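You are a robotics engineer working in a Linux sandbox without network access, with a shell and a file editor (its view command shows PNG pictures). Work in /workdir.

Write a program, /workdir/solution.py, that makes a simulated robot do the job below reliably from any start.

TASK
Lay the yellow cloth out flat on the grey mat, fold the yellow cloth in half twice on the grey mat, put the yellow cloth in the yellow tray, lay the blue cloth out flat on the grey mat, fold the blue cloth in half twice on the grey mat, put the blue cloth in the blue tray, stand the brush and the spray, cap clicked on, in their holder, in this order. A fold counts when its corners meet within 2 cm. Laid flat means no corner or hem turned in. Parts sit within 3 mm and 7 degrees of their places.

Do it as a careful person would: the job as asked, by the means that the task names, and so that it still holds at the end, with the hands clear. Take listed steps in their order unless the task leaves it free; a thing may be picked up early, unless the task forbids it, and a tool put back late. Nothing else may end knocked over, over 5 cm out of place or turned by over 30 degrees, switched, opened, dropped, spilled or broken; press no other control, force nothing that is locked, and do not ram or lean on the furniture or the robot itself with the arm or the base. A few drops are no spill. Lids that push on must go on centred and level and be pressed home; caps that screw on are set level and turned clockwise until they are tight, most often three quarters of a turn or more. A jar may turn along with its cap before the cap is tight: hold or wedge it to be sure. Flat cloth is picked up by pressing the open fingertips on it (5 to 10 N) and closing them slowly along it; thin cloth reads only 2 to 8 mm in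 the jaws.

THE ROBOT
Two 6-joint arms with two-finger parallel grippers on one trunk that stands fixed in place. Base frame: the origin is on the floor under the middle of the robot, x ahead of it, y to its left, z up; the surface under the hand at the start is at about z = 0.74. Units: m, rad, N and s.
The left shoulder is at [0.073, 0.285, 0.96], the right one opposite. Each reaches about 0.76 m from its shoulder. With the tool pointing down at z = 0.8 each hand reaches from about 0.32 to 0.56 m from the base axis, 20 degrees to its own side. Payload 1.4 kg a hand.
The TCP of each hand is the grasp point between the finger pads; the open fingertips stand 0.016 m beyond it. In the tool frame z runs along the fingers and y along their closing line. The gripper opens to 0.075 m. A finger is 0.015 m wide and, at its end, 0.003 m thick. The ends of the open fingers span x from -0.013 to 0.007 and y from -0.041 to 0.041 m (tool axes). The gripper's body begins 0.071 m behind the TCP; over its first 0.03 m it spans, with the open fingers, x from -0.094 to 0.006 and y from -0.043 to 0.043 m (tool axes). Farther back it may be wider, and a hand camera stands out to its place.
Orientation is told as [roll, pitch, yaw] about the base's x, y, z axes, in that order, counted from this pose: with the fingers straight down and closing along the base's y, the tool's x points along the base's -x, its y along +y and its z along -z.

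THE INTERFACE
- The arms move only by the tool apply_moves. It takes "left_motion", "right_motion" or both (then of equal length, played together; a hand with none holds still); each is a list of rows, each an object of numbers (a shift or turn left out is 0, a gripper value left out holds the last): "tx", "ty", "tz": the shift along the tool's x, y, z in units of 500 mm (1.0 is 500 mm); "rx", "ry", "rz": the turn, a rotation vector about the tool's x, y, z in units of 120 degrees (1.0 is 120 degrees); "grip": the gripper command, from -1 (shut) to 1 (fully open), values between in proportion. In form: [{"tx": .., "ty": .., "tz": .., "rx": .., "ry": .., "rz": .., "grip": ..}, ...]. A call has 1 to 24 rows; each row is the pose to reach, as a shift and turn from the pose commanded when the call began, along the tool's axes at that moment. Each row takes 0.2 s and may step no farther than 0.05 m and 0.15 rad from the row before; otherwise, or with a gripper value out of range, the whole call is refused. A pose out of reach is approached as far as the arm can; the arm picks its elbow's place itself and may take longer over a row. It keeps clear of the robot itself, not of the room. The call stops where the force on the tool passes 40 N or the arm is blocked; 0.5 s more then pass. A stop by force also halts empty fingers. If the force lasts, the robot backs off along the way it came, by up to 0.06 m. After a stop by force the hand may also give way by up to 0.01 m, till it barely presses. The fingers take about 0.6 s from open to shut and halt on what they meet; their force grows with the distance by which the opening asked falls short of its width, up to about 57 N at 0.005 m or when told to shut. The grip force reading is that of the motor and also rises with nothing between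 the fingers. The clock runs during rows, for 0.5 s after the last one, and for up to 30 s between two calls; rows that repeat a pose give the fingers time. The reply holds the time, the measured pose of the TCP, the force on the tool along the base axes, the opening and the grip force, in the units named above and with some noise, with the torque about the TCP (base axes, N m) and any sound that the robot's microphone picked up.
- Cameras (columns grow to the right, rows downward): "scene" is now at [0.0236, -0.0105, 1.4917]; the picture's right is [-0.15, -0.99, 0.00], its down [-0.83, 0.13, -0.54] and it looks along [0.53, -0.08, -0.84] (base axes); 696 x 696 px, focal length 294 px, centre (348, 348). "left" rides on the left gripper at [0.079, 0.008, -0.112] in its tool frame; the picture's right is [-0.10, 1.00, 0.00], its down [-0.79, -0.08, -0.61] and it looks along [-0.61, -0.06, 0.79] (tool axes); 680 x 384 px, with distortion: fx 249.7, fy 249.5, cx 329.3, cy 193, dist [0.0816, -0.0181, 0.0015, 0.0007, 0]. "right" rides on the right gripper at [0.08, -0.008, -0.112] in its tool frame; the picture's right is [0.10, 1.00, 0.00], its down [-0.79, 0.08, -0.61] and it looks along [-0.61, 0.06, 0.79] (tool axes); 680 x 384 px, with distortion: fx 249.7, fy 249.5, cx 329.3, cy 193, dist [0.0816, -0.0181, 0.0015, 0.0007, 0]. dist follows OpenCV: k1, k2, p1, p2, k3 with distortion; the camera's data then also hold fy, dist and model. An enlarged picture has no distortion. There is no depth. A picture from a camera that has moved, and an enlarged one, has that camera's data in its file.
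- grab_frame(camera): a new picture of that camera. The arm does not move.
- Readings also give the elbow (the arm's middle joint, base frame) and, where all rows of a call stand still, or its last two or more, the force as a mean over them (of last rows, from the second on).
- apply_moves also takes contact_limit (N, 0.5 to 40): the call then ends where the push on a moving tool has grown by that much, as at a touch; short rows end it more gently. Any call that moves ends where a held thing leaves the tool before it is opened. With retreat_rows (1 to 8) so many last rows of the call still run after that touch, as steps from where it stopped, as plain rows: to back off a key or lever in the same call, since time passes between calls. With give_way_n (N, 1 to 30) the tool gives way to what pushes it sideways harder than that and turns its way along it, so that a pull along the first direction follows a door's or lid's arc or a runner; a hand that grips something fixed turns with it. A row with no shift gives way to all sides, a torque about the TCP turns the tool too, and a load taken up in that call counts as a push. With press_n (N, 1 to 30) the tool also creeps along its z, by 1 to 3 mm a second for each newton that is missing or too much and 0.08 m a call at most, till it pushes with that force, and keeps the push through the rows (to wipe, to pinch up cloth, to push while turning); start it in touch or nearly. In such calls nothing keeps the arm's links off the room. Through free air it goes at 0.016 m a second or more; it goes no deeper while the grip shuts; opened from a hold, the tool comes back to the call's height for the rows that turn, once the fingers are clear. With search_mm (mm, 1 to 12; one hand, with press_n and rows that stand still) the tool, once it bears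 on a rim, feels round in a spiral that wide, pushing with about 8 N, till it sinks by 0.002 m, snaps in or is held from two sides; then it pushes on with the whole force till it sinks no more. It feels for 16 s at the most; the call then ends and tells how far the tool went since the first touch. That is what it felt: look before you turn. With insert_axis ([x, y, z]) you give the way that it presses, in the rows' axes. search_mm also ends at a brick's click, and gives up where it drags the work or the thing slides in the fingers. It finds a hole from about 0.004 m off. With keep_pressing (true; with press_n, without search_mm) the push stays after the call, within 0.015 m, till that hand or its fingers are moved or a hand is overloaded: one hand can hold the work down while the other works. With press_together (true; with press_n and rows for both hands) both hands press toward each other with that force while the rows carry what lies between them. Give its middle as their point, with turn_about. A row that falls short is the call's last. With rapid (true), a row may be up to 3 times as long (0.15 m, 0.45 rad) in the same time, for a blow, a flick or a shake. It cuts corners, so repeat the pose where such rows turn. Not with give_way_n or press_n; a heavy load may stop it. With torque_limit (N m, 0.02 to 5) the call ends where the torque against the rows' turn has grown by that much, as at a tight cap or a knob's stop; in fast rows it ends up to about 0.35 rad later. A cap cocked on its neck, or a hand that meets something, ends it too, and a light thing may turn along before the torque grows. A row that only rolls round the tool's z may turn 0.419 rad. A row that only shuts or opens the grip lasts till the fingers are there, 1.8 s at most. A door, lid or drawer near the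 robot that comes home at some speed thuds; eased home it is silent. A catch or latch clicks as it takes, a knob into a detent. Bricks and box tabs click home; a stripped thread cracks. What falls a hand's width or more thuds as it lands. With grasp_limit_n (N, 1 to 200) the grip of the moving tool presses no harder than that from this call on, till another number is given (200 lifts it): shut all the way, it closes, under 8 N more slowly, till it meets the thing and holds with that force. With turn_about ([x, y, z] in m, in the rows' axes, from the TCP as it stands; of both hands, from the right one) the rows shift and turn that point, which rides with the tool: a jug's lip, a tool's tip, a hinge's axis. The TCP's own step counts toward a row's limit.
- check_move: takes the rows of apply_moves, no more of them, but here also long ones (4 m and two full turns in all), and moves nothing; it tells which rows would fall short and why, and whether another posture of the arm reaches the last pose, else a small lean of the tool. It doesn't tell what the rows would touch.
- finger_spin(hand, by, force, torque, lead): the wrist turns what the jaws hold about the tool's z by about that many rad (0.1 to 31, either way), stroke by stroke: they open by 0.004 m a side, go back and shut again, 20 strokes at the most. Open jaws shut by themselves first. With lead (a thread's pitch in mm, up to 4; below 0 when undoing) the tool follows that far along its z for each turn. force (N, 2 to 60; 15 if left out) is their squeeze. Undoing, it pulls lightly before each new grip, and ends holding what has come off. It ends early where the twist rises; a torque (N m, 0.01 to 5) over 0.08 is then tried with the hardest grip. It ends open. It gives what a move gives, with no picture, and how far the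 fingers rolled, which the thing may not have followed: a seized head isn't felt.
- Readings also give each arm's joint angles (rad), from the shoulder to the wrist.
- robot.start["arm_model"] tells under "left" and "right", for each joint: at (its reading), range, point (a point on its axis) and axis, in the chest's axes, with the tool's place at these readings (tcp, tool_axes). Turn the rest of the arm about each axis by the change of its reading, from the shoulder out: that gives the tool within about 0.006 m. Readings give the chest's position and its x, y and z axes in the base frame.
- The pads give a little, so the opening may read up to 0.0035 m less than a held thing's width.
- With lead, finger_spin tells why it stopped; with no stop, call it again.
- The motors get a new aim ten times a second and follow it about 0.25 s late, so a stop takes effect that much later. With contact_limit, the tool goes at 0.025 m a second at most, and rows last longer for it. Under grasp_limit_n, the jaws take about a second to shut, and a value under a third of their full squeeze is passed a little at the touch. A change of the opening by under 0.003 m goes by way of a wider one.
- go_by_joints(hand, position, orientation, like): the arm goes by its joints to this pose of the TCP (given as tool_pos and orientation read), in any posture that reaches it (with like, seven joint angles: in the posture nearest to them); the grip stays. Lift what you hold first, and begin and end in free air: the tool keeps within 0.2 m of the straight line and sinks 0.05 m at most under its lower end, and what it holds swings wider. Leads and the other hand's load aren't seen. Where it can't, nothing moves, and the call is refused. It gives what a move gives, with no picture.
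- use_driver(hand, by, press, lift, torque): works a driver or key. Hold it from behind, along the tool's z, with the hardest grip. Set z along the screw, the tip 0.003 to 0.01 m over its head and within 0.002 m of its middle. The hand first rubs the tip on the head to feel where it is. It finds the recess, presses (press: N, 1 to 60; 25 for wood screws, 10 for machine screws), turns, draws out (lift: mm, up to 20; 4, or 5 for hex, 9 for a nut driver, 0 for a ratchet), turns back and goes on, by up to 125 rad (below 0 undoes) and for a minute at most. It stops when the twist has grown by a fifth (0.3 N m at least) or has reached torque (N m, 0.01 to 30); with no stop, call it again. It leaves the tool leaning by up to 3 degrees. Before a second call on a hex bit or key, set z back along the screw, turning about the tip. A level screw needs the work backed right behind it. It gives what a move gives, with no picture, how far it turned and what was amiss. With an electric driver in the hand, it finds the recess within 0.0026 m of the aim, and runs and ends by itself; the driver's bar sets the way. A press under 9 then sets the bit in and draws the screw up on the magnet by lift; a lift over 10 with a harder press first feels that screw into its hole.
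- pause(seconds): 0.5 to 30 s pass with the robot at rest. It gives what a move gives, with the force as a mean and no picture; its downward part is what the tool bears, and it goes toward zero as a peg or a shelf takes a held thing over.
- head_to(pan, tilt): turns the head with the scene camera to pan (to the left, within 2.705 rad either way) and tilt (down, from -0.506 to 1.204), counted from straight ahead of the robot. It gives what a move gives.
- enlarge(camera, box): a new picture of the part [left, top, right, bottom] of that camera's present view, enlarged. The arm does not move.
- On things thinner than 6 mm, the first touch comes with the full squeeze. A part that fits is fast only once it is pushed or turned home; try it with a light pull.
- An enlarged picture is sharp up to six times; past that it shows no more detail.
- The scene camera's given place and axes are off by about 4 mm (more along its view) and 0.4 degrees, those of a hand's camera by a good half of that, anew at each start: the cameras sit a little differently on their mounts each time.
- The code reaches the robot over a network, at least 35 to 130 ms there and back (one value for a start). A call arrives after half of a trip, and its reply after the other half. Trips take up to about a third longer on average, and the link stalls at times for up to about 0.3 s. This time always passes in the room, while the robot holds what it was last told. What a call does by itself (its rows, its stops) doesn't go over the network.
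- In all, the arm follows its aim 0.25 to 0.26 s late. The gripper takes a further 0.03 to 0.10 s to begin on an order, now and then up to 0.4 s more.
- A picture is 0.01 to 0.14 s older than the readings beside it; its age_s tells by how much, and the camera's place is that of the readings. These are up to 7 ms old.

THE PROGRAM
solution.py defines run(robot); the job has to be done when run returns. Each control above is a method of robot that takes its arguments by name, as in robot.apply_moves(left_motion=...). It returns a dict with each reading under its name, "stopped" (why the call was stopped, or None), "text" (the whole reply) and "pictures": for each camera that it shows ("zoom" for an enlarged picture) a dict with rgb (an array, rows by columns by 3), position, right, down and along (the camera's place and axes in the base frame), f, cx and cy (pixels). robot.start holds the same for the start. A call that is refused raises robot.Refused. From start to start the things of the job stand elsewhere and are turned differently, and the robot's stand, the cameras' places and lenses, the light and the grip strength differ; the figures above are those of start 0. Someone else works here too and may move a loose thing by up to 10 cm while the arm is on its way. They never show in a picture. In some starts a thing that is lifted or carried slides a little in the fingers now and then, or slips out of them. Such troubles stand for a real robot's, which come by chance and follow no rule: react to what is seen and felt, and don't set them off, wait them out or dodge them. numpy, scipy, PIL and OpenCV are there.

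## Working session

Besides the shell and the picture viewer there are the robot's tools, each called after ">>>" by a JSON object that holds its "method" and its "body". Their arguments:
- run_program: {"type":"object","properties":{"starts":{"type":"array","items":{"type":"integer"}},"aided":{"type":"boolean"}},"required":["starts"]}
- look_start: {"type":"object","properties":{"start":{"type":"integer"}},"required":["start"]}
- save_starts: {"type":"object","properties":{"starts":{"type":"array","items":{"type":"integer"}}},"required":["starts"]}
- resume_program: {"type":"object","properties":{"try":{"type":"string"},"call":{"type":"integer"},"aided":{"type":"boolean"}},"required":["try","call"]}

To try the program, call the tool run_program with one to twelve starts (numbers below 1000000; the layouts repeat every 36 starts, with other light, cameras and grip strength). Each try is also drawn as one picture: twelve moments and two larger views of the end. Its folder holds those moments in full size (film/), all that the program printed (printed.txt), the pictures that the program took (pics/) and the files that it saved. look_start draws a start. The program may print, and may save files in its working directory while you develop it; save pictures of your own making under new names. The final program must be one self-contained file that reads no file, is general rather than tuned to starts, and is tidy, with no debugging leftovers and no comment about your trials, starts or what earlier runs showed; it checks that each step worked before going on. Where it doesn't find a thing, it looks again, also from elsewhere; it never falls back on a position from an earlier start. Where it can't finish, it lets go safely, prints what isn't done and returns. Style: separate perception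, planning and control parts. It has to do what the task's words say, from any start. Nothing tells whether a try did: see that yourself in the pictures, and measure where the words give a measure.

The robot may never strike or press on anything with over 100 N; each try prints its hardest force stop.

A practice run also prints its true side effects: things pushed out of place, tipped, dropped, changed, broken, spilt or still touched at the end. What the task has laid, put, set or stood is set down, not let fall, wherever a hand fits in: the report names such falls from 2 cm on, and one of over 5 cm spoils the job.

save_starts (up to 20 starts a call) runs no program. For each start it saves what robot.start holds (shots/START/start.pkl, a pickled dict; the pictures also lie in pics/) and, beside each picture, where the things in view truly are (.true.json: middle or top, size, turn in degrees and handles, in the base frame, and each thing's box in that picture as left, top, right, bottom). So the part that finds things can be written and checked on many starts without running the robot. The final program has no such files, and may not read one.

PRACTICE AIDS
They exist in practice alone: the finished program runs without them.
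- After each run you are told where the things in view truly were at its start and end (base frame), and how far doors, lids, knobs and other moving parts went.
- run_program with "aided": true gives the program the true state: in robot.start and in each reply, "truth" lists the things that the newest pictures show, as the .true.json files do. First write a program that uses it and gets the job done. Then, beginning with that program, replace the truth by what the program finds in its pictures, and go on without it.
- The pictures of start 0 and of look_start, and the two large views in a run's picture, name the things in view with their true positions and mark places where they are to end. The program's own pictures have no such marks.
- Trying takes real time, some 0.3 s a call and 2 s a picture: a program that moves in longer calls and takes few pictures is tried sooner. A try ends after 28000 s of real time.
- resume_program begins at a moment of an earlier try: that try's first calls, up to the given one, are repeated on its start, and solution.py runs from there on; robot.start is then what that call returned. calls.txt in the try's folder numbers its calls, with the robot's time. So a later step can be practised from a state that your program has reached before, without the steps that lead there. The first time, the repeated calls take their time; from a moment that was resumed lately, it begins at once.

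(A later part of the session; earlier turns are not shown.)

```bash
cd /workdir && cat src/50_control.py src/60_setup.py dev/xlib.py dev/e5.py dev/dbg.py build.py
```

```text
# ----------------------------------------------------------------------------
# Control: moves, cameras and touches
# ----------------------------------------------------------------------------

ROW_TIME, MAX_ROWS = 0.2, 24


def grip_value(opening):
    return float(np.clip(2 * opening / FULL_OPENING - 1, -1, 1))


class Motion:
    """Moves the hands between true poses, keeping track of what is commanded."""

    def __init__(self, robot):
        self.robot = robot
        self.reply = robot.start
        self.arms = {hand: Arm(hand) for hand in HANDS}
        self.command = {hand: self.reading(hand) for hand in HANDS}
        self.opening = {hand: FULL_OPENING if self.width(hand) > 0.07 else self.width(hand) for hand in HANDS}

    def call(self, name, **arguments):
        reply = getattr(self.robot, name)(**arguments)
        if "left_tool_pos" in reply:
            self.reply = reply
        return reply

    def reading(self, hand):
        turn = Rotation.from_euler("xyz", self.reply[hand + "_orientation"]).as_matrix()
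        return Pose(np.array(self.reply[hand + "_tool_pos"], float), turn @ POINTING_DOWN)

    def pose(self, hand):
        return self.arms[hand].true_pose(self.reading(hand))

    def width(self, hand):
        return self.reply[hand + "_gripper_width"]

    def force(self, hand):
        return np.array(self.reply[hand + "_force"], float)

    def _rows(self, hand, steps):
        start, rows = self.command[hand], []
        for pose, opening in steps:
            shift = start.R.T @ (pose.p - start.p) / 0.5
            turn = rot_vector(start.R.T @ pose.R) / np.radians(120)
            values = map(float, (*shift, *turn, grip_value(opening)))
            rows.append(dict(zip(("tx", "ty", "tz", "rx", "ry", "rz", "grip"), values)))
        return rows

    def play(self, steps, **options):
        """Run rows of (commanded pose, opening) per hand. Returns why they ended early, or None."""
        count = max(map(len, steps.values()))
        steps = {hand: rows + rows[-1:] * (count - len(rows)) for hand, rows in steps.items()}
        for first in range(0, count, MAX_ROWS):
            part = {hand: rows[first:first + MAX_ROWS] for hand, rows in steps.items()}
            reply = self.call("apply_moves", **{hand + "_motion": self._rows(hand, rows)
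                                                for hand, rows in part.items()}, **options)
            cut = reply["stopped"] or next((key for key in reply if "out of reach" in key), None)
            for hand, rows in part.items():
                self.command[hand], self.opening[hand] = rows[-1]
                if cut or "press_n" in options:
                    self.command[hand] = self.reading(hand)
            if cut:
                return cut
        return None

    def steps(self, ways, speed, openings=None, leads=None):
        """Rows through the true poses in ways, all hands passing theirs together."""
        rows = {hand: [] for hand in ways}
        last = dict(self.command)
        for poses in zip(*ways.values()):
            goal = {hand: self.arms[hand].reading_for(pose) for hand, pose in zip(ways, poses)}
            goal = {hand: pose.led(leads[hand]) if leads else pose for hand, pose in goal.items()}
            count = max(max(norm(goal[hand].p - last[hand].p) / (speed * ROW_TIME),
                            norm(rot_vector(last[hand].R.T @ goal[hand].R)) / 0.14) for hand in ways)
            count = max(1, int(np.ceil(count)))
            for hand in ways:
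                opening = (openings or {}).get(hand, self.opening[hand])
                rows[hand] += [(last[hand].towards(goal[hand], (k + 1) / count), opening) for k in range(count)]
            last.update(goal)
        return rows

    def move(self, ways, speed=0.22, openings=None, leads=None, **options):
        return self.play(self.steps(ways, speed, openings, leads), **options)

    def travel(self, ways, openings=None):
        """Go through these true poses in free air, turning the joints evenly."""
        rows = {hand: [] for hand in ways}
        last = {hand: self.arms[hand].joints(self.command[hand]) for hand in ways}
        for poses in zip(*ways.values()):
            goal = {hand: self.arms[hand].joints(self.arms[hand].reading_for(pose)) for hand, pose in zip(ways, poses)}
            for count in itertools.count(1):
                part = {hand: [self.arms[hand].chain(q)[0] for q in np.linspace(last[hand], goal[hand], count + 1)]
                        for hand in ways}
                if all(norm(b.p - a.p) < 0.06 and norm(rot_vector(a.R.T @ b.R)) < 0.24
                       for way in part.values() for a, b in zip(way, way[1:])):
                    break
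            for hand in ways:
                rows[hand] += [(pose, (openings or {}).get(hand, self.opening[hand])) for pose in part[hand][1:]]
            last = goal
        return self.play({hand: way + way[-1:] for hand, way in rows.items()}, rapid=True)

    def lead(self, hand):
        """How far the command is ahead of the reading."""
        command, reading = self.command[hand], self.reading(hand)
        return Pose(command.p - reading.p, command.R @ reading.R.T)

    def press(self, poses, force):
        """From just above, press down at these true poses. Returns the leads that keep the push."""
        lags = {hand: self.lead(hand) for hand in poses}
        leads = {hand: lags[hand].led(self.arms[hand].give(pose, -force * UP)) for hand, pose in poses.items()}
        touch, push = (self.steps({hand: [pose] for hand, pose in poses.items()}, 0.1, leads=lead)
                       for lead in (lags, leads))
        self.play({hand: touch[hand] + touch[hand][-1:] + push[hand][-1:] for hand in poses})
        return leads

    def settle(self, goals, reach=0.0015, turn=0.006, tries=4):
        """Push the commands on until the hands, which trail them, stand at these true poses."""
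        goals = {hand: self.arms[hand].reading_for(pose) for hand, pose in goals.items()}
        for _ in range(tries):
            steps = {}
            for hand, goal in goals.items():
                now, command = self.reading(hand), self.command[hand]
                shift, twist = goal.p - now.p, rot_vector(goal.R @ now.R.T)
                if norm(shift) > reach or norm(twist) > turn:
                    shift, twist = np.clip(shift, -0.02, 0.02), np.clip(twist, -0.06, 0.06)
                    steps[hand] = [(Pose(command.p + shift, rot(twist) @ command.R), self.opening[hand])]
            if not steps:
                return None
            cut = self.play(steps)
            if cut:
                return cut
        return None

    def grip(self, openings, rows=1, **options):
        """Take the jaws to these openings evenly, with the hands standing still."""
        return self.play({hand: [(self.command[hand], self.opening[hand] + (goal - self.opening[hand]) * (k + 1) / rows)
                                 for k in range(rows)] for hand, goal in openings.items()}, **options)


class Cameras:
    """Takes pictures and gives them their cameras' true poses."""

    def __init__(self, motion):
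        self.motion = motion
        self.correction = Pose(np.zeros(3), np.eye(3))
        self.wide = {}

    def _take(self, camera, name, **arguments):
        reply = self.motion.call(name, camera=camera, **arguments)
        view = View(next(iter(reply["pictures"].values())))
        if camera == "scene":
            view.pose = Pose(view.told.p + self.correction.p, self.correction.R @ view.told.R)
        else:
            view.pose = self.motion.arms[camera].true_camera(self.motion.reading(camera), view.told)
        return view

    def whole(self, camera):
        self.wide[camera] = self._take(camera, "grab_frame")
        return self.wide[camera]

    def enlarged(self, camera, box):
        return self._take(camera, "enlarge", box=[int(round(v)) for v in box])

    def scene(self, places, border=0.0, height=0.0):
        """An enlarged scene picture that holds these places on the table."""
        wide = self.wide["scene"]
        corners = [at(place + border * corner, z) for place in np.atleast_2d(places)
                   for corner in SQUARE for z in (0.0, height)]
        pixels = wide.project(corners)
        size = len(wide.rgb)
        half = float(np.clip(np.ptp(pixels, axis=0).max() / 2, size / 12, size / 2))
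        middle = np.clip((pixels.min(0) + pixels.max(0)) / 2, half, size - half)
        return self.enlarged("scene", [*(middle - half), *(middle + half)])


def parking_pose(hand):
    return Pose(np.array([0.33, 0.29 if hand == "left" else -0.34, 1.14]), tool_axes(0.0, 0.75))


def sighting_poses(arm, mat):
    """Hand poses of varied posture from which the camera sees most of the mat."""
    wishes = [(-0.16, 0.08, 0.20, 0.1, 0.15), (-0.08, 0.07, 0.15, 1.3, 0.15), (-0.05, 0.10, 0.13, 0.7, 0.45),
              (-0.14, -0.04, 0.16, 0.0, 0.35), (-0.02, 0.00, 0.13, 1.0, 0.10), (-0.12, 0.02, 0.21, 0.6, 0.20),
              (-0.10, 0.13, 0.14, 0.9, 0.05)]
    poses = []
    for x, y, height, yaw, lean in wishes:
        point = at(mat.place([x, y * arm.side]), height)
        point[0] = max(point[0], 0.26)
        options = (Pose(point, tool_axes(-arm.side * yaw, lean + more)) for more in np.arange(0, 0.5, 0.05))
        poses += list(itertools.islice((pose for pose in options if arm.margin(pose) > 0.15), 1))
    return poses


def set_up(motion, cameras):
    """Clear the view, find the mat and calibrate the scene camera and both arms against it."""
    motion.move({hand: [parking_pose(hand)] for hand in HANDS}, openings=dict.fromkeys(HANDS, FULL_OPENING))
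    for pan, tilt in ((-0.1, 1.0), (0.1, 0.9), (-0.3, 0.9)):
        motion.call("head_to", pan=pan, tilt=tilt)
        mat = find_mat(cameras.whole("scene"))
        view = mat and cameras.scene(mat.middle, MAT_HALF + 0.04)
        fit = mat and fit_camera_to_mat(view, mat, (25, 12, 5, 3))
        if fit:
            break
    else:
        raise Failed("the mat was not found")
    shift = (view.told.p - fit[0].p) * [1, 1, 0]
    mat.middle = mat.middle + shift[:2]
    cameras.correction = Pose(fit[0].p + shift - view.told.p, fit[0].R @ view.told.R.T)
    cameras.wide["scene"].pose = fit[0].moved(shift)
    for hand in HANDS:
        arm, sightings = motion.arms[hand], []
        fingertips = fingertip_gaps(cameras.enlarged(hand, [250, 120, 420, 216]), motion.reading(hand),
                                    motion.width(hand))
        for pose in sighting_poses(arm, mat):
            motion.travel({hand: [pose]})
            view = cameras.whole(hand)
            fit = fit_camera_to_mat(view, mat, (32, 15, 6, 3), gripper_shadow(view))
            if fit:
                sightings.append(Sighting(motion.reading(hand), view.told, *fit))
                arm.errors = fit_arm_errors(arm, sightings, fingertips)
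        DBG(hand, len(sightings), 'sightings, last err', fit and np.degrees(rot_vector(fit[0].R @ view.pose.R.T)).round(2), fit and ((fit[0].p - view.pose.p) * 1e3).round(1), bool(fingertips))
        if len(sightings) < 3:
            raise Failed(f"the {hand} camera does not see the mat")
        motion.travel({hand: [parking_pose(hand)]})
    return mat

def tipz(m, h):
    p = m.pose(h); return round(((p.tip[2] - TABLE) - 0.005 * abs(p.R[2, 0])) * 1e3, 1)
def state(m, hs):
    return ' | '.join(f"{h[0]} {m.pose(h).tip[:2].round(3)} z={tipz(m,h)} tilt={np.degrees(m.pose(h).R[2,1]):.1f} w={m.width(h)*1e3:.1f} g={m.reply[h+'_gripper_force']:.0f} F={m.force(h).round(0)}" for h in hs) + f" t={m.reply['time_s']} #{_CALLS[0]}"
def land(m, poses, force):
    up = {h: p.moved(0.009 * UP) for h, p in poses.items()}
    m.move({h: [p.moved(-0.004 * UP)] for h, p in up.items()}, speed=0.15); m.settle(up, reach=0.003, turn=0.008, tries=2)
    L = m.press(poses, force); DBG(' landed', state(m, poses), 'miss', [((m.pose(h).tip - p.tip)[:2] * 1e3).round(1).tolist() for h, p in poses.items()])
    return L
def jaws(m, O, rows):
    return m.play({h: [(m.command[h].moved(0.0003 * UP * (k % 2 == rows % 2)), m.opening[h] + (o - m.opening[h]) * (k + 1) / rows) for k in range(rows)] for h, o in O.items()})
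def pinch(m, P, press=6, floor=0.001):
    O = {h: p.opening for h, p in P.items()}
    if m.travel({h: [p.pose(0.05)] for h, p in P.items()}, openings=O): raise Failed('approach')
    land(m, {h: p.pose(floor) for h, p in P.items()}, press)
    cut = jaws(m, dict.fromkeys(P, 0.0), 7); DBG(' closed', cut, state(m, P))
    if cut: m.grip(dict.fromkeys(P, 0.0)); DBG(' closed again', state(m, P))
def park(m, hs=HANDS): m.travel({h: [parking_pose(h)] for h in hs})
def look(m, c, mat, colour, tray, name):
    v = c.scene(mat.middle + [0, 0.02], 0.23); cl = find_cloth(v, colour, tray); SAVE(name, v); SAVE(name, DRAW(cl))
    DBG(name, 'area', round(cl.area * 1e4), [(k.place.round(3).tolist(), round(k.quality, 2)) for k in cl.corners if k.quality > 0.05], NOW(m))
    return cl
def snap(c, name, hands=HANDS):
    for h in hands: SAVE(name + '_' + h, c.whole(h).rgb)
def ways(lst): return {h: [d[h] for d in lst] for h in lst[0]}
def four(cl):
    best = None
    for q in itertools.combinations(sorted(cl.corners, key=lambda k: k.index), 4):
        p = np.array([k.place for k in q])
        e = np.r_[np.linalg.norm(p - np.roll(p, 1, 0), axis=1) - 0.25, np.linalg.norm(p - np.roll(p, 2, 0), axis=1)[:2] - 0.3536]
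        if best is None or norm(e) < best[0]: best = (norm(e), q)
    return best
def lift(m, hs, dz=0.05, shift=(0, 0)):
    W = {}
    for h in hs:
        p = m.pose(h); out = unit(p.p[:2] - m.arms[h].base[:2])
        W[h] = [next((x for x in (tip_pose(p.tip + [*shift, dz], rot(np.r_[-left_of(out) * t, 0]) @ p.R) for t in np.arange(0, 0.6, 0.05)) if m.arms[h].margin(x) > 0.05), p.moved(dz * UP))]
    m.move(W, speed=0.15)
def carry(m, c, plan, floor=0.001, endfloor=0.001, onward=None, speed=0.13):
    P = plan.pinches; DBG('carry', {h: (p.place.round(3).tolist(), round(np.degrees(p.yaw)), round(p.lean, 2)) for h, p in P.items()})
    pinch(m, P, floor=floor)
    m.move(ways(plan.way), speed=speed); DBG(' carried', state(m, P))
    if plan.spread:
        S = plan.spread; m.settle({h: S[h][0].pose(endfloor + 0.005) for h in P}, reach=0.004, turn=0.012, tries=1)
        L = m.press({h: S[h][0].pose(endfloor) for h in P}, 5); DBG(' pressed', state(m, P))
        rows = {h: [(m.arms[h].reading_for(S[h][0].pose(endfloor).towards(S[h][1].pose(endfloor), min(1, s + 0.15))).led(L[h]), s * S[h][0].opening) for s in np.arange(1, 7) / 6] +
                   [(m.arms[h].reading_for(S[h][1].pose(endfloor).towards(S[h][2].pose(endfloor), s)).led(L[h]), S[h][0].opening) for s in (0.7, 1.4)] for h in P}
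        m.play(rows); DBG(' spread', state(m, P), [S[h][2].place.round(3).tolist() for h in P]); lift(m, P)
    else:
        m.grip(dict.fromkeys(P, 0.018)); DBG(' opened', state(m, P))
        if onward is not None: lift(m, P, 0.008, 0.02 * onward)
        lift(m, P)
    park(m, P)
def run(robot):
    try: go(robot)
    except Exception as e:
        import traceback; DBG(traceback.format_exc())
def body(robot,m,seed):
    rng=np.random.default_rng(seed); data=[]; t0=_time.time(); h='right'; arm=m.arms[h]
    while _time.time()-t0<330:
        az=rng.uniform(-1.0,1.3); z=rng.choice([0.01,0.05,rng.uniform(0,0.35)]); yaw=az+rng.uniform(-1.8,1.8); tilt=rng.normal(0,0.25,2)
        steps=[(Hold(at(arm.base[:2]+r*along(az),z),yaw,tilt).pose(),0.04) for r in np.linspace(0.36,0.13,24)]
        r=robot.check_move(right_motion=m._rows(h,steps)); data.append(([(p.p,p.R) for p,_ in steps],r['text']))
    _pk.dump(data,open('body.pk','wb')); DBG(len(data))
def go(robot):
    m=Motion(robot); c=Cameras(m); mat=set_up(m,c); DBG(mat,NOW(m)); arms=m.arms
    if mat.middle[1]>0.14: return body(robot,m,1)
    var=int(round(robot.start['pictures']['scene']['f']*100))%3; DBG('var',var)
    v=c.scene(mat.place([[-0.24,0.08],[0.25,0.47]])); tray=find_tray(v,'yellow'); cl=find_cloth(v,'yellow',tray)
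    A,B=sorted(sorted(cl.corners,key=lambda k:-k.quality)[:2],key=lambda k:k.place[0])
    plan=next(p for p in (plan_drag(arms['left'],'left',cl,A,[mat.place([x,y])],0.04) for x,y in ((-0.01,-0.09),(-0.03,-0.07),(-0.05,-0.05),(-0.07,-0.03))) if p)
    carry(m,c,plan); cl=look(m,c,mat,'yellow',tray,'dragged')
    cy=np.clip(0,mat.middle[1]-0.03,mat.middle[1]+0.03); targets=[np.array([mat.middle[0]+dx,cy]) for dx in (-0.02,-0.035,-0.05)]
    for k in range(3):
        q=four(cl)[1]; plans=[]
        for i in range(4):
            a,b=q[i],q[(i+1)%4]; p=plan_hang(arms,cl,a,b,targets)
            if p: plans.append((p[0]-3*(a.quality+b.quality),p[1]))
        DBG([round(p[0],2) for p in plans]); carry(m,c,min(plans,key=lambda p:p[0])[1],speed=0.16); cl=look(m,c,mat,'yellow',tray,'laid'); f=four(cl); DBG('four',f and f[0])
        if f[0]<0.025: break
    q=[k.place for k in f[1]]; mids=sorted([(q[k]+q[(k+1)%4])/2 for k in range(4)],key=lambda p:p[0])
    T=np.array([mat.middle[0]-0.025,np.clip(0,mat.middle[1]-0.07,mat.middle[1]+0.07)]); on=np.array([0,1.0])
    carry(m,c,plan_fold(arms,[mids[0],mids[3]],0.25,T,on,0.014),onward=on,speed=0.11); cl=look(m,c,mat,'yellow',tray,'fold1')
    q=cv2.boxPoints(cv2.minAreaRect(cl.outline.astype(np.float32))); mids=sorted([(q[k]+q[(k+1)%4])/2 for k in range(4)],key=lambda p:p[1]); on=np.array([1.0,0])
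    carry(m,c,plan_fold(arms,[mids[0],mids[3]],0.25,T+[-0.035,0],on,0.014),floor=0.002,onward=on,speed=0.11); cl=look(m,c,mat,'yellow',tray,'fold2')
    d=unit([1,1]); i=int(np.argmax(cl.outline@d)); K=Corner(cl.outline[i],i,np.array([[-1.0,0],[0,-1.0]]),None,1.57,1)
    d=unit([0.65,0.76]); end=tray.middle+0.045*d+[-0.008,0]; z=(0.045,0.07,0.10)[var]
    plan=plan_drag(arms['left'],'left',cl,K,[end-0.2*d,end-0.13*d,end],[z,z,z,0.6*z+0.005])
    for p in plan.way[-1:]: p['left']=p['left'].moved(0.008*UP)
    carry(m,c,plan,floor=0.004,endfloor=0.008); SAVE('tray',c.scene(tray.middle,0.12).rgb); DBG(NOW(m))

import pickle as _pk, time as _time, os as _os
np.set_printoptions(precision=4, suppress=True, linewidth=200)
_T0 = _time.time()
def DBG(*a):
    with open('log.txt', 'a') as f: print(*a, file=f)
_N = [0]
def SAVE(name, obj):
    _N[0] += 1
    if isinstance(obj, np.ndarray):
        cv2.imwrite(f'd{_N[0]:03d}_{name}.jpg', obj[..., ::-1] if obj.ndim == 3 else obj, [1, 92])
    else:
        d = {k: ((v.p, v.R) if isinstance(v, Pose) else v) for k, v in obj.__dict__.items()}
        _pk.dump(d, open(f'd{_N[0]:03d}_{name}.pk', 'wb'))
def LOAD(f):
    v = View.__new__(View); d = _pk.load(open(f, 'rb'))
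    v.__dict__.update({k: (Pose(*x) if isinstance(x, tuple) else x) for k, x in d.items()}); return v
_call = Motion.call
_CALLS = [0]
def _logged(self, name, **k):
    t0 = self.reply['time_s']; r = _call(self, name, **k); _CALLS[0] += 1
    n = len(k.get('left_motion', k.get('right_motion', [])))
    with open('texts.txt', 'a') as f: print(f'#{_CALLS[0]} {name} rows={n} dt={r.get("time_s", t0) - t0:.1f}', ' | '.join(l for l in r['text'].split('\n') if not any(w in l for w in ('elbow', 'chest', 'torque:', 'head pan', 'orientation'))) if name == 'apply_moves' else '', file=f)
    cut = r.get('stopped') or next((key + ' ' + str(r[key]) for key in r if 'out of reach' in key), None)
    extra = [l for l in r['text'].split('\n') if ('sound' in l or 'leant' in l or 'heard' in l)]
    if cut or extra: DBG('   !', _CALLS[0], name, cut, extra)
    if 'truth' in r: self.truth = {**getattr(self, 'truth', {}), **{t['name']: t for t in r['truth']}}
    return r
Motion.call = _logged
def NOW(m): return f"[#{_CALLS[0]} t={m.reply['time_s']} real={_time.time()-_T0:.0f}]"
def DRAW(cloth, marks=(), scale=2):
    im = cv2.resize(cloth.top, None, fx=scale, fy=scale, interpolation=cv2.INTER_CUBIC)
    P = lambda p: tuple(int(v) for v in np.round((cloth.grid.pixel(p) + 0.5) * scale - 0.5))
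    for c in cloth.corners:
        col = (255, 0, 0) if c.quality > 0.3 else (255, 255, 255)
        cv2.circle(im, P(c.place), 4, col, 1)
        cv2.putText(im, f'{c.quality:.2f}', P(c.place + 0.012 * c.inward), 0, 0.5, col, 1)
    for p in marks: cv2.drawMarker(im, P(p), (255, 0, 255), 1, 12, 2)
    cv2.putText(im, f'A={cloth.area*1e4:.0f}', (2, im.shape[0] - 5), 0, 0.6, (0, 255, 0), 1)
    n = max(im.shape[:2] + (330 * scale,)); out = np.zeros((n, n, 3), np.uint8); out[:im.shape[0], :im.shape[1]] = im
    return out
"""build.py [experiment.py] | build.py final : concatenates src/ into solution.py (and dev/S.py for offline use)."""
import glob,sys,re
src=''.join(open(f).read() for f in sorted(glob.glob('/workdir/src/*.py')))
dbg=open('/workdir/dev/dbg.py').read()
open('/workdir/dev/S.py','w').write(src+dbg)
if len(sys.argv)>1 and sys.argv[1]=='final':
    out=''.join(l for l in src.splitlines(True) if not re.match(r'\s*(DBG|SAVE)\(',l) and '#DEV' not in l).rstrip()+'\n'
else:
    out=src+dbg+''.join(open(f).read() for f in sys.argv[1:])
compile(out,'solution.py','exec')
open('/workdir/solution.py','w').write(out)
```

>>> {"method": "run_program", "body": {"starts": [14,32,6,0,12,2,15]}}

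```text
start 14: the program ran to its end; ended at 220 s after 128 calls; force stops 0; side effects: none; picture: runs/016_start14/film.png
truly, at the start (base frame, m): yellow cloth middle [0.393, 0.193, 0.755]; grey mat top [0.483, -0.04, 0.74], turned -90.0 degrees; yellow tray top [0.623, 0.232, 0.744], turned -90.0 degrees; blue cloth middle [0.402, -0.343, 0.759]; blue tray top [0.623, -0.312, 0.744], turned -90.0 degrees; screen spray middle [0.317, -0.538, 0.786], turned 133.0 degrees; dust brush middle [0.368, -0.482, 0.787], turned 178.0 degrees; spray cap middle [0.322, -0.45, 0.754], turned 148.0 degrees; parcel box right front ear middle [0.347, -0.751, 0.741], turned to -0.0 degrees (shut 90.0, open 0.0); parcel box inner wall middle [0.468, -0.698, 0.741], turned to -0.0 degrees (shut 90.0, open 0.0); mended phone middle [0.518, -0.615, 0.748], turned -174.0 degrees; parcel box wall top middle [0.468, -0.725, 0.741], turned to -0.0 degrees (shut 90.0, open 0.0); parcel box right side middle [0.347, -0.843, 0.741], turned to 0.0 degrees (shut 90.0, open 0.0); parcel box front wall middle [0.468, -0.753, 0.741], turned to -0.0 degrees (shut 90.0, open 0.0)
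truly, at the end (base frame, m): yellow cloth middle [0.604, 0.191, 0.749]; grey mat top [0.483, -0.04, 0.74], turned -90.0 degrees; yellow tray top [0.623, 0.232, 0.744], turned -90.0 degrees; blue cloth middle [0.402, -0.343, 0.759]; blue tray top [0.623, -0.312, 0.744], turned -90.0 degrees; screen spray middle [0.317, -0.538, 0.786], turned 133.0 degrees; dust brush middle [0.368, -0.482, 0.787], turned 178.0 degrees; spray cap middle [0.322, -0.45, 0.754], turned 148.0 degrees
truly, parts that move: parcel box right front ear turns from 90 (shut) to 0 (open) degrees: -0 at the start, -0 to -0 on the way, -0 at the end; parcel box inner wall turns from 90 (shut) to 0 (open) degrees: -0 at the start, -0 to -0 on the way, -0 at the end; parcel box wall top turns from 90 (shut) to 0 (open) degrees: -0 at the start, -0 to -0 on the way, -0 at the end; parcel box right side turns from 90 (shut) to 0 (open) degrees: 0 at the start, 0 to 0 on the way, 0 at the end; parcel box front wall turns from 90 (shut) to 0 (open) degrees: -0 at the start, -0 to -0 on the way, -0 at the end

start 32: the program ran to its end; ended at 154 s after 98 calls; force stops 0; side effects: none; picture: runs/016_start32/film.png
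truly, at the start (base frame, m): yellow cloth middle [0.34, 0.223, 0.754]; grey mat top [0.433, 0.01, 0.74], turned -90.0 degrees; yellow tray top [0.573, 0.282, 0.744], turned -90.0 degrees; blue cloth middle [0.356, -0.299, 0.756]; blue tray top [0.573, -0.262, 0.744], turned -90.0 degrees; screen spray middle [0.278, -0.471, 0.786], turned -101.0 degrees; dust brush middle [0.353, -0.389, 0.787], turned -68.0 degrees; spray cap middle [0.279, -0.333, 0.754], turned -87.0 degrees; parcel box right front ear middle [0.297, -0.701, 0.741], turned to -0.0 degrees (shut 90.0, open 0.0); parcel box inner wall middle [0.418, -0.648, 0.741], turned to -0.0 degrees (shut 90.0, open 0.0); mended phone middle [0.468, -0.565, 0.748], turned -174.0 degrees; parcel box wall top middle [0.418, -0.675, 0.741], turned to -0.0 degrees (shut 90.0, open 0.0); parcel box front wall middle [0.418, -0.703, 0.741], turned to -0.0 degrees (shut 90.0, open 0.0); parcel box right side middle [0.297, -0.793, 0.741], turned to 0.0 degrees (shut 90.0, open 0.0); parcel box middle [0.418, -0.793, 0.741], turned -180.0 degrees; parcel box left front ear middle [0.539, -0.701, 0.741], turned to -0.0 degrees (shut 90.0, open 0.0)
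truly, at the end (base frame, m): yellow cloth middle [0.559, 0.225, 0.749]; grey mat top [0.433, 0.01, 0.74], turned -90.0 degrees; yellow tray top [0.573, 0.282, 0.744], turned -90.0 degrees; blue cloth middle [0.356, -0.299, 0.756]; blue tray top [0.573, -0.262, 0.744], turned -90.0 degrees; screen spray middle [0.278, -0.471, 0.786], turned -101.0 degrees; dust brush middle [0.353, -0.389, 0.787], turned -68.0 degrees; spray cap middle [0.279, -0.333, 0.754], turned -87.0 degrees; yellow tray middle [0.573, 0.282, 0.75], turned -90.0 degrees
truly, parts that move: parcel box right front ear turns from 90 (shut) to 0 (open) degrees: -0 at the start, -0 to -0 on the way, -0 at the end; parcel box inner wall turns from 90 (shut) to 0 (open) degrees: -0 at the start, -0 to -0 on the way, -0 at the end; parcel box wall top turns from 90 (shut) to 0 (open) degrees: -0 at the start, -0 to -0 on the way, -0 at the end; parcel box front wall turns from 90 (shut) to 0 (open) degrees: -0 at the start, -0 to -0 on the way, -0 at the end; parcel box right side turns from 90 (shut) to 0 (open) degrees: 0 at the start, 0 to 0 on the way, 0 at the end; parcel box left front ear turns from 90 (shut) to 0 (open) degrees: -0 at the start, -0 to -0 on the way, -0 at the end

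start 6: the program ran to its end; ended at 62 s after 49 calls; force stops 0; side effects: none; picture: runs/016_start6/film.png
truly, at the start (base frame, m): yellow cloth middle [0.398, 0.229, 0.755]; grey mat top [0.483, 0.01, 0.74], turned -90.0 degrees; blue cloth middle [0.39, -0.273, 0.752]; blue tray top [0.623, -0.262, 0.744], turned -90.0 degrees; screen spray middle [0.327, -0.4, 0.786], turned -65.0 degrees; dust brush middle [0.405, -0.441, 0.787], turned -131.0 degrees; spray cap middle [0.411, -0.517, 0.754], turned -166.0 degrees; parcel box right front ear middle [0.347, -0.701, 0.741], turned to -0.0 degrees (shut 90.0, open 0.0); parcel box inner wall middle [0.468, -0.648, 0.741], turned to -0.0 degrees (shut 90.0, open 0.0); parcel box wall top middle [0.468, -0.675, 0.741], turned to -0.0 degrees (shut 90.0, open 0.0); mended phone middle [0.518, -0.565, 0.748], turned -174.0 degrees; parcel box right side middle [0.347, -0.793, 0.741], turned to 0.0 degrees (shut 90.0, open 0.0); parcel box front wall middle [0.468, -0.703, 0.741], turned to -0.0 degrees (shut 90.0, open 0.0); parcel box middle [0.468, -0.793, 0.741], turned -180.0 degrees
truly, at the end (base frame, m): yellow cloth middle [0.395, 0.226, 0.753]; grey mat top [0.483, 0.01, 0.74], turned -90.0 degrees; yellow tray top [0.623, 0.282, 0.744], turned -90.0 degrees; blue cloth middle [0.39, -0.273, 0.752]; blue tray top [0.623, -0.262, 0.744], turned -90.0 degrees; screen spray middle [0.327, -0.4, 0.786], turned -65.0 degrees; dust brush middle [0.405, -0.441, 0.787], turned -131.0 degrees; spray cap middle [0.411, -0.517, 0.754], turned -166.0 degrees
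truly, parts that move: parcel box right front ear turns from 90 (shut) to 0 (open) degrees: -0 at the start, -0 to -0 on the way, -0 at the end; parcel box inner wall turns from 90 (shut) to 0 (open) degrees: -0 at the start, -0 to -0 on the way, -0 at the end; parcel box wall top turns from 90 (shut) to 0 (open) degrees: -0 at the start, -0 to -0 on the way, -0 at the end; parcel box right side turns from 90 (shut) to 0 (open) degrees: 0 at the start, 0 to 0 on the way, 0 at the end; parcel box front wall turns from 90 (shut) to 0 (open) degrees: -0 at the start, -0 to -0 on the way, -0 at the end

start 0: the program ran to its end; ended at 183 s after 100 calls; force stops 0; side effects: none; picture: runs/016_start0/film.png
truly, at the start (base frame, m): yellow cloth middle [0.34, 0.263, 0.753]; grey mat top [0.433, 0.01, 0.74], turned -90.0 degrees; yellow tray top [0.573, 0.282, 0.744], turned -90.0 degrees; blue cloth middle [0.4, -0.291, 0.752]; blue tray top [0.573, -0.262, 0.744], turned -90.0 degrees; screen spray middle [0.371, -0.538, 0.786], turned -27.0 degrees; dust brush middle [0.495, -0.501, 0.787], turned 123.0 degrees; spray cap middle [0.325, -0.314, 0.754], turned 64.0 degrees; parcel box right front ear middle [0.297, -0.701, 0.741], turned to -0.0 degrees (shut 90.0, open 0.0); parcel box inner wall middle [0.418, -0.648, 0.741], turned to -0.0 degrees (shut 90.0, open 0.0); mended phone middle [0.468, -0.565, 0.748], turned -174.0 degrees; parcel box wall top middle [0.418, -0.675, 0.741], turned to -0.0 degrees (shut 90.0, open 0.0); parcel box front wall middle [0.418, -0.703, 0.741], turned to -0.0 degrees (shut 90.0, open 0.0); parcel box right side middle [0.297, -0.793, 0.741], turned to 0.0 degrees (shut 90.0, open 0.0); parcel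 box middle [0.418, -0.793, 0.741], turned -180.0 degrees
truly, at the end (base frame, m): yellow cloth middle [0.411, -0.01, 0.741]; grey mat top [0.433, 0.01, 0.74], turned -90.0 degrees; yellow tray top [0.573, 0.282, 0.744], turned -90.0 degrees; blue cloth middle [0.4, -0.291, 0.752]; blue tray top [0.573, -0.262, 0.744], turned -90.0 degrees; screen spray middle [0.371, -0.538, 0.786], turned -27.0 degrees; spray cap middle [0.325, -0.314, 0.754], turned 64.0 degrees; blue tray middle [0.573, -0.262, 0.75], turned -90.0 degrees; yellow tray middle [0.573, 0.282, 0.75], turned -90.0 degrees
truly, parts that move: parcel box right front ear turns from 90 (shut) to 0 (open) degrees: -0 at the start, -0 to -0 on the way, -0 at the end; parcel box inner wall turns from 90 (shut) to 0 (open) degrees: -0 at the start, -0 to -0 on the way, -0 at the end; parcel box wall top turns from 90 (shut) to 0 (open) degrees: -0 at the start, -0 to -0 on the way, -0 at the end; parcel box front wall turns from 90 (shut) to 0 (open) degrees: -0 at the start, -0 to -0 on the way, -0 at the end; parcel box right side turns from 90 (shut) to 0 (open) degrees: 0 at the start, 0 to 0 on the way, 0 at the end

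start 12: the program ran to its end; ended at 63 s after 48 calls; force stops 0; side effects: none; picture: runs/016_start12/film.png
truly, at the start (base frame, m): yellow cloth middle [0.353, 0.289, 0.754]; grey mat top [0.433, 0.06, 0.74], turned -90.0 degrees; yellow tray top [0.573, 0.332, 0.744], turned -90.0 degrees; blue cloth middle [0.369, -0.241, 0.755]; blue tray top [0.573, -0.212, 0.744], turned -90.0 degrees; screen spray middle [0.317, -0.435, 0.786], turned 21.0 degrees; dust brush middle [0.304, -0.31, 0.787], turned 169.0 degrees; spray cap middle [0.384, -0.343, 0.754], turned -131.0 degrees; blue tray middle [0.573, -0.212, 0.75], turned -90.0 degrees
truly, at the end (base frame, m): yellow cloth middle [0.349, 0.287, 0.753]; grey mat top [0.433, 0.06, 0.74], turned -90.0 degrees; yellow tray top [0.573, 0.332, 0.744], turned -90.0 degrees; blue cloth middle [0.369, -0.241, 0.755]; blue tray top [0.573, -0.212, 0.744], turned -90.0 degrees; screen spray middle [0.317, -0.435, 0.786], turned 21.0 degrees; dust brush middle [0.304, -0.31, 0.787], turned 169.0 degrees; spray cap middle [0.384, -0.343, 0.754], turned -131.0 degrees

start 2: the program ran to its end; ended at 61 s after 47 calls; force stops 0; side effects: none; picture: runs/016_start2/film.png
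truly, at the start (base frame, m): yellow cloth middle [0.459, 0.367, 0.754]; grey mat top [0.533, 0.11, 0.74], turned -90.0 degrees; yellow tray top [0.673, 0.382, 0.744], turned -90.0 degrees; blue cloth middle [0.456, -0.201, 0.755]; blue tray top [0.673, -0.162, 0.744], turned -90.0 degrees; screen spray middle [0.468, -0.334, 0.786], turned -16.0 degrees; dust brush middle [0.409, -0.401, 0.787], turned -177.0 degrees; spray cap middle [0.392, -0.275, 0.754], turned 106.0 degrees; blue tray middle [0.673, -0.162, 0.75], turned -90.0 degrees
truly, at the end (base frame, m): yellow cloth middle [0.458, 0.365, 0.754]; grey mat top [0.533, 0.11, 0.74], turned -90.0 degrees; yellow tray top [0.673, 0.382, 0.744], turned -90.0 degrees; blue cloth middle [0.456, -0.201, 0.755]; blue tray top [0.673, -0.162, 0.744], turned -90.0 degrees; screen spray middle [0.468, -0.334, 0.786], turned -16.0 degrees; dust brush middle [0.409, -0.401, 0.787], turned -177.0 degrees; spray cap middle [0.392, -0.275, 0.754], turned 106.0 degrees

start 15: the program ran to its end; ended at 84 s after 583 calls; force stops 0; side effects: none; picture: runs/016_start15/film.png
truly, at the start (base frame, m): yellow cloth middle [0.421, 0.478, 0.754]; grey mat top [0.483, 0.16, 0.74], turned -90.0 degrees; yellow tray top [0.623, 0.432, 0.744], turned -90.0 degrees; blue cloth middle [0.45, -0.141, 0.752]; blue tray top [0.623, -0.112, 0.744], turned -90.0 degrees; screen spray middle [0.365, -0.236, 0.786], turned 67.0 degrees; dust brush middle [0.363, -0.338, 0.787], turned 53.0 degrees; spray cap middle [0.307, -0.26, 0.754], turned 34.0 degrees; parcel box right front ear middle [0.347, -0.551, 0.741], turned to -0.0 degrees (shut 90.0, open 0.0); parcel box inner wall middle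 [0.468, -0.498, 0.741], turned to -0.0 degrees (shut 90.0, open 0.0); parcel box right side middle [0.347, -0.643, 0.741], turned to 0.0 degrees (shut 90.0, open 0.0); parcel box wall top middle [0.468, -0.525, 0.741], turned to -0.0 degrees (shut 90.0, open 0.0); parcel box front wall middle [0.468, -0.553, 0.741], turned to -0.0 degrees (shut 90.0, open 0.0); mended phone middle [0.518, -0.415, 0.748], turned -174.0 degrees; parcel box middle [0.468, -0.643, 0.741], turned -180.0 degrees; parcel box right back ear middle [0.348, -0.734, 0.741], turned to 0.0 degrees (shut 90.0, open 0.0)
truly, at the end (base frame, m): yellow cloth middle [0.421, 0.478, 0.754]; grey mat top [0.483, 0.16, 0.74], turned -90.0 degrees; yellow tray top [0.623, 0.432, 0.744], turned -90.0 degrees; blue cloth middle [0.45, -0.141, 0.752]; blue tray top [0.623, -0.112, 0.744], turned -90.0 degrees; screen spray middle [0.365, -0.236, 0.786], turned 67.0 degrees; dust brush middle [0.363, -0.338, 0.787], turned 53.0 degrees; spray cap middle [0.307, -0.26, 0.754], turned 34.0 degrees; mended phone middle [0.518, -0.415, 0.748], turned -174.0 degrees
truly, parts that move: parcel box right front ear turns from 90 (shut) to 0 (open) degrees: -0 at the start, -0 to -0 on the way, -0 at the end; parcel box inner wall turns from 90 (shut) to 0 (open) degrees: -0 at the start, -0 to -0 on the way, -0 at the end; parcel box right side turns from 90 (shut) to 0 (open) degrees: 0 at the start, 0 to 0 on the way, 0 at the end; parcel box wall top turns from 90 (shut) to 0 (open) degrees: -0 at the start, -0 to -0 on the way, -0 at the end; parcel box front wall turns from 90 (shut) to 0 (open) degrees: -0 at the start, -0 to -0 on the way, -0 at the end; parcel box right back ear turns from 90 (shut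) to 0 (open) degrees: 0 at the start, 0 to 0 on the way, 0 at the end
```

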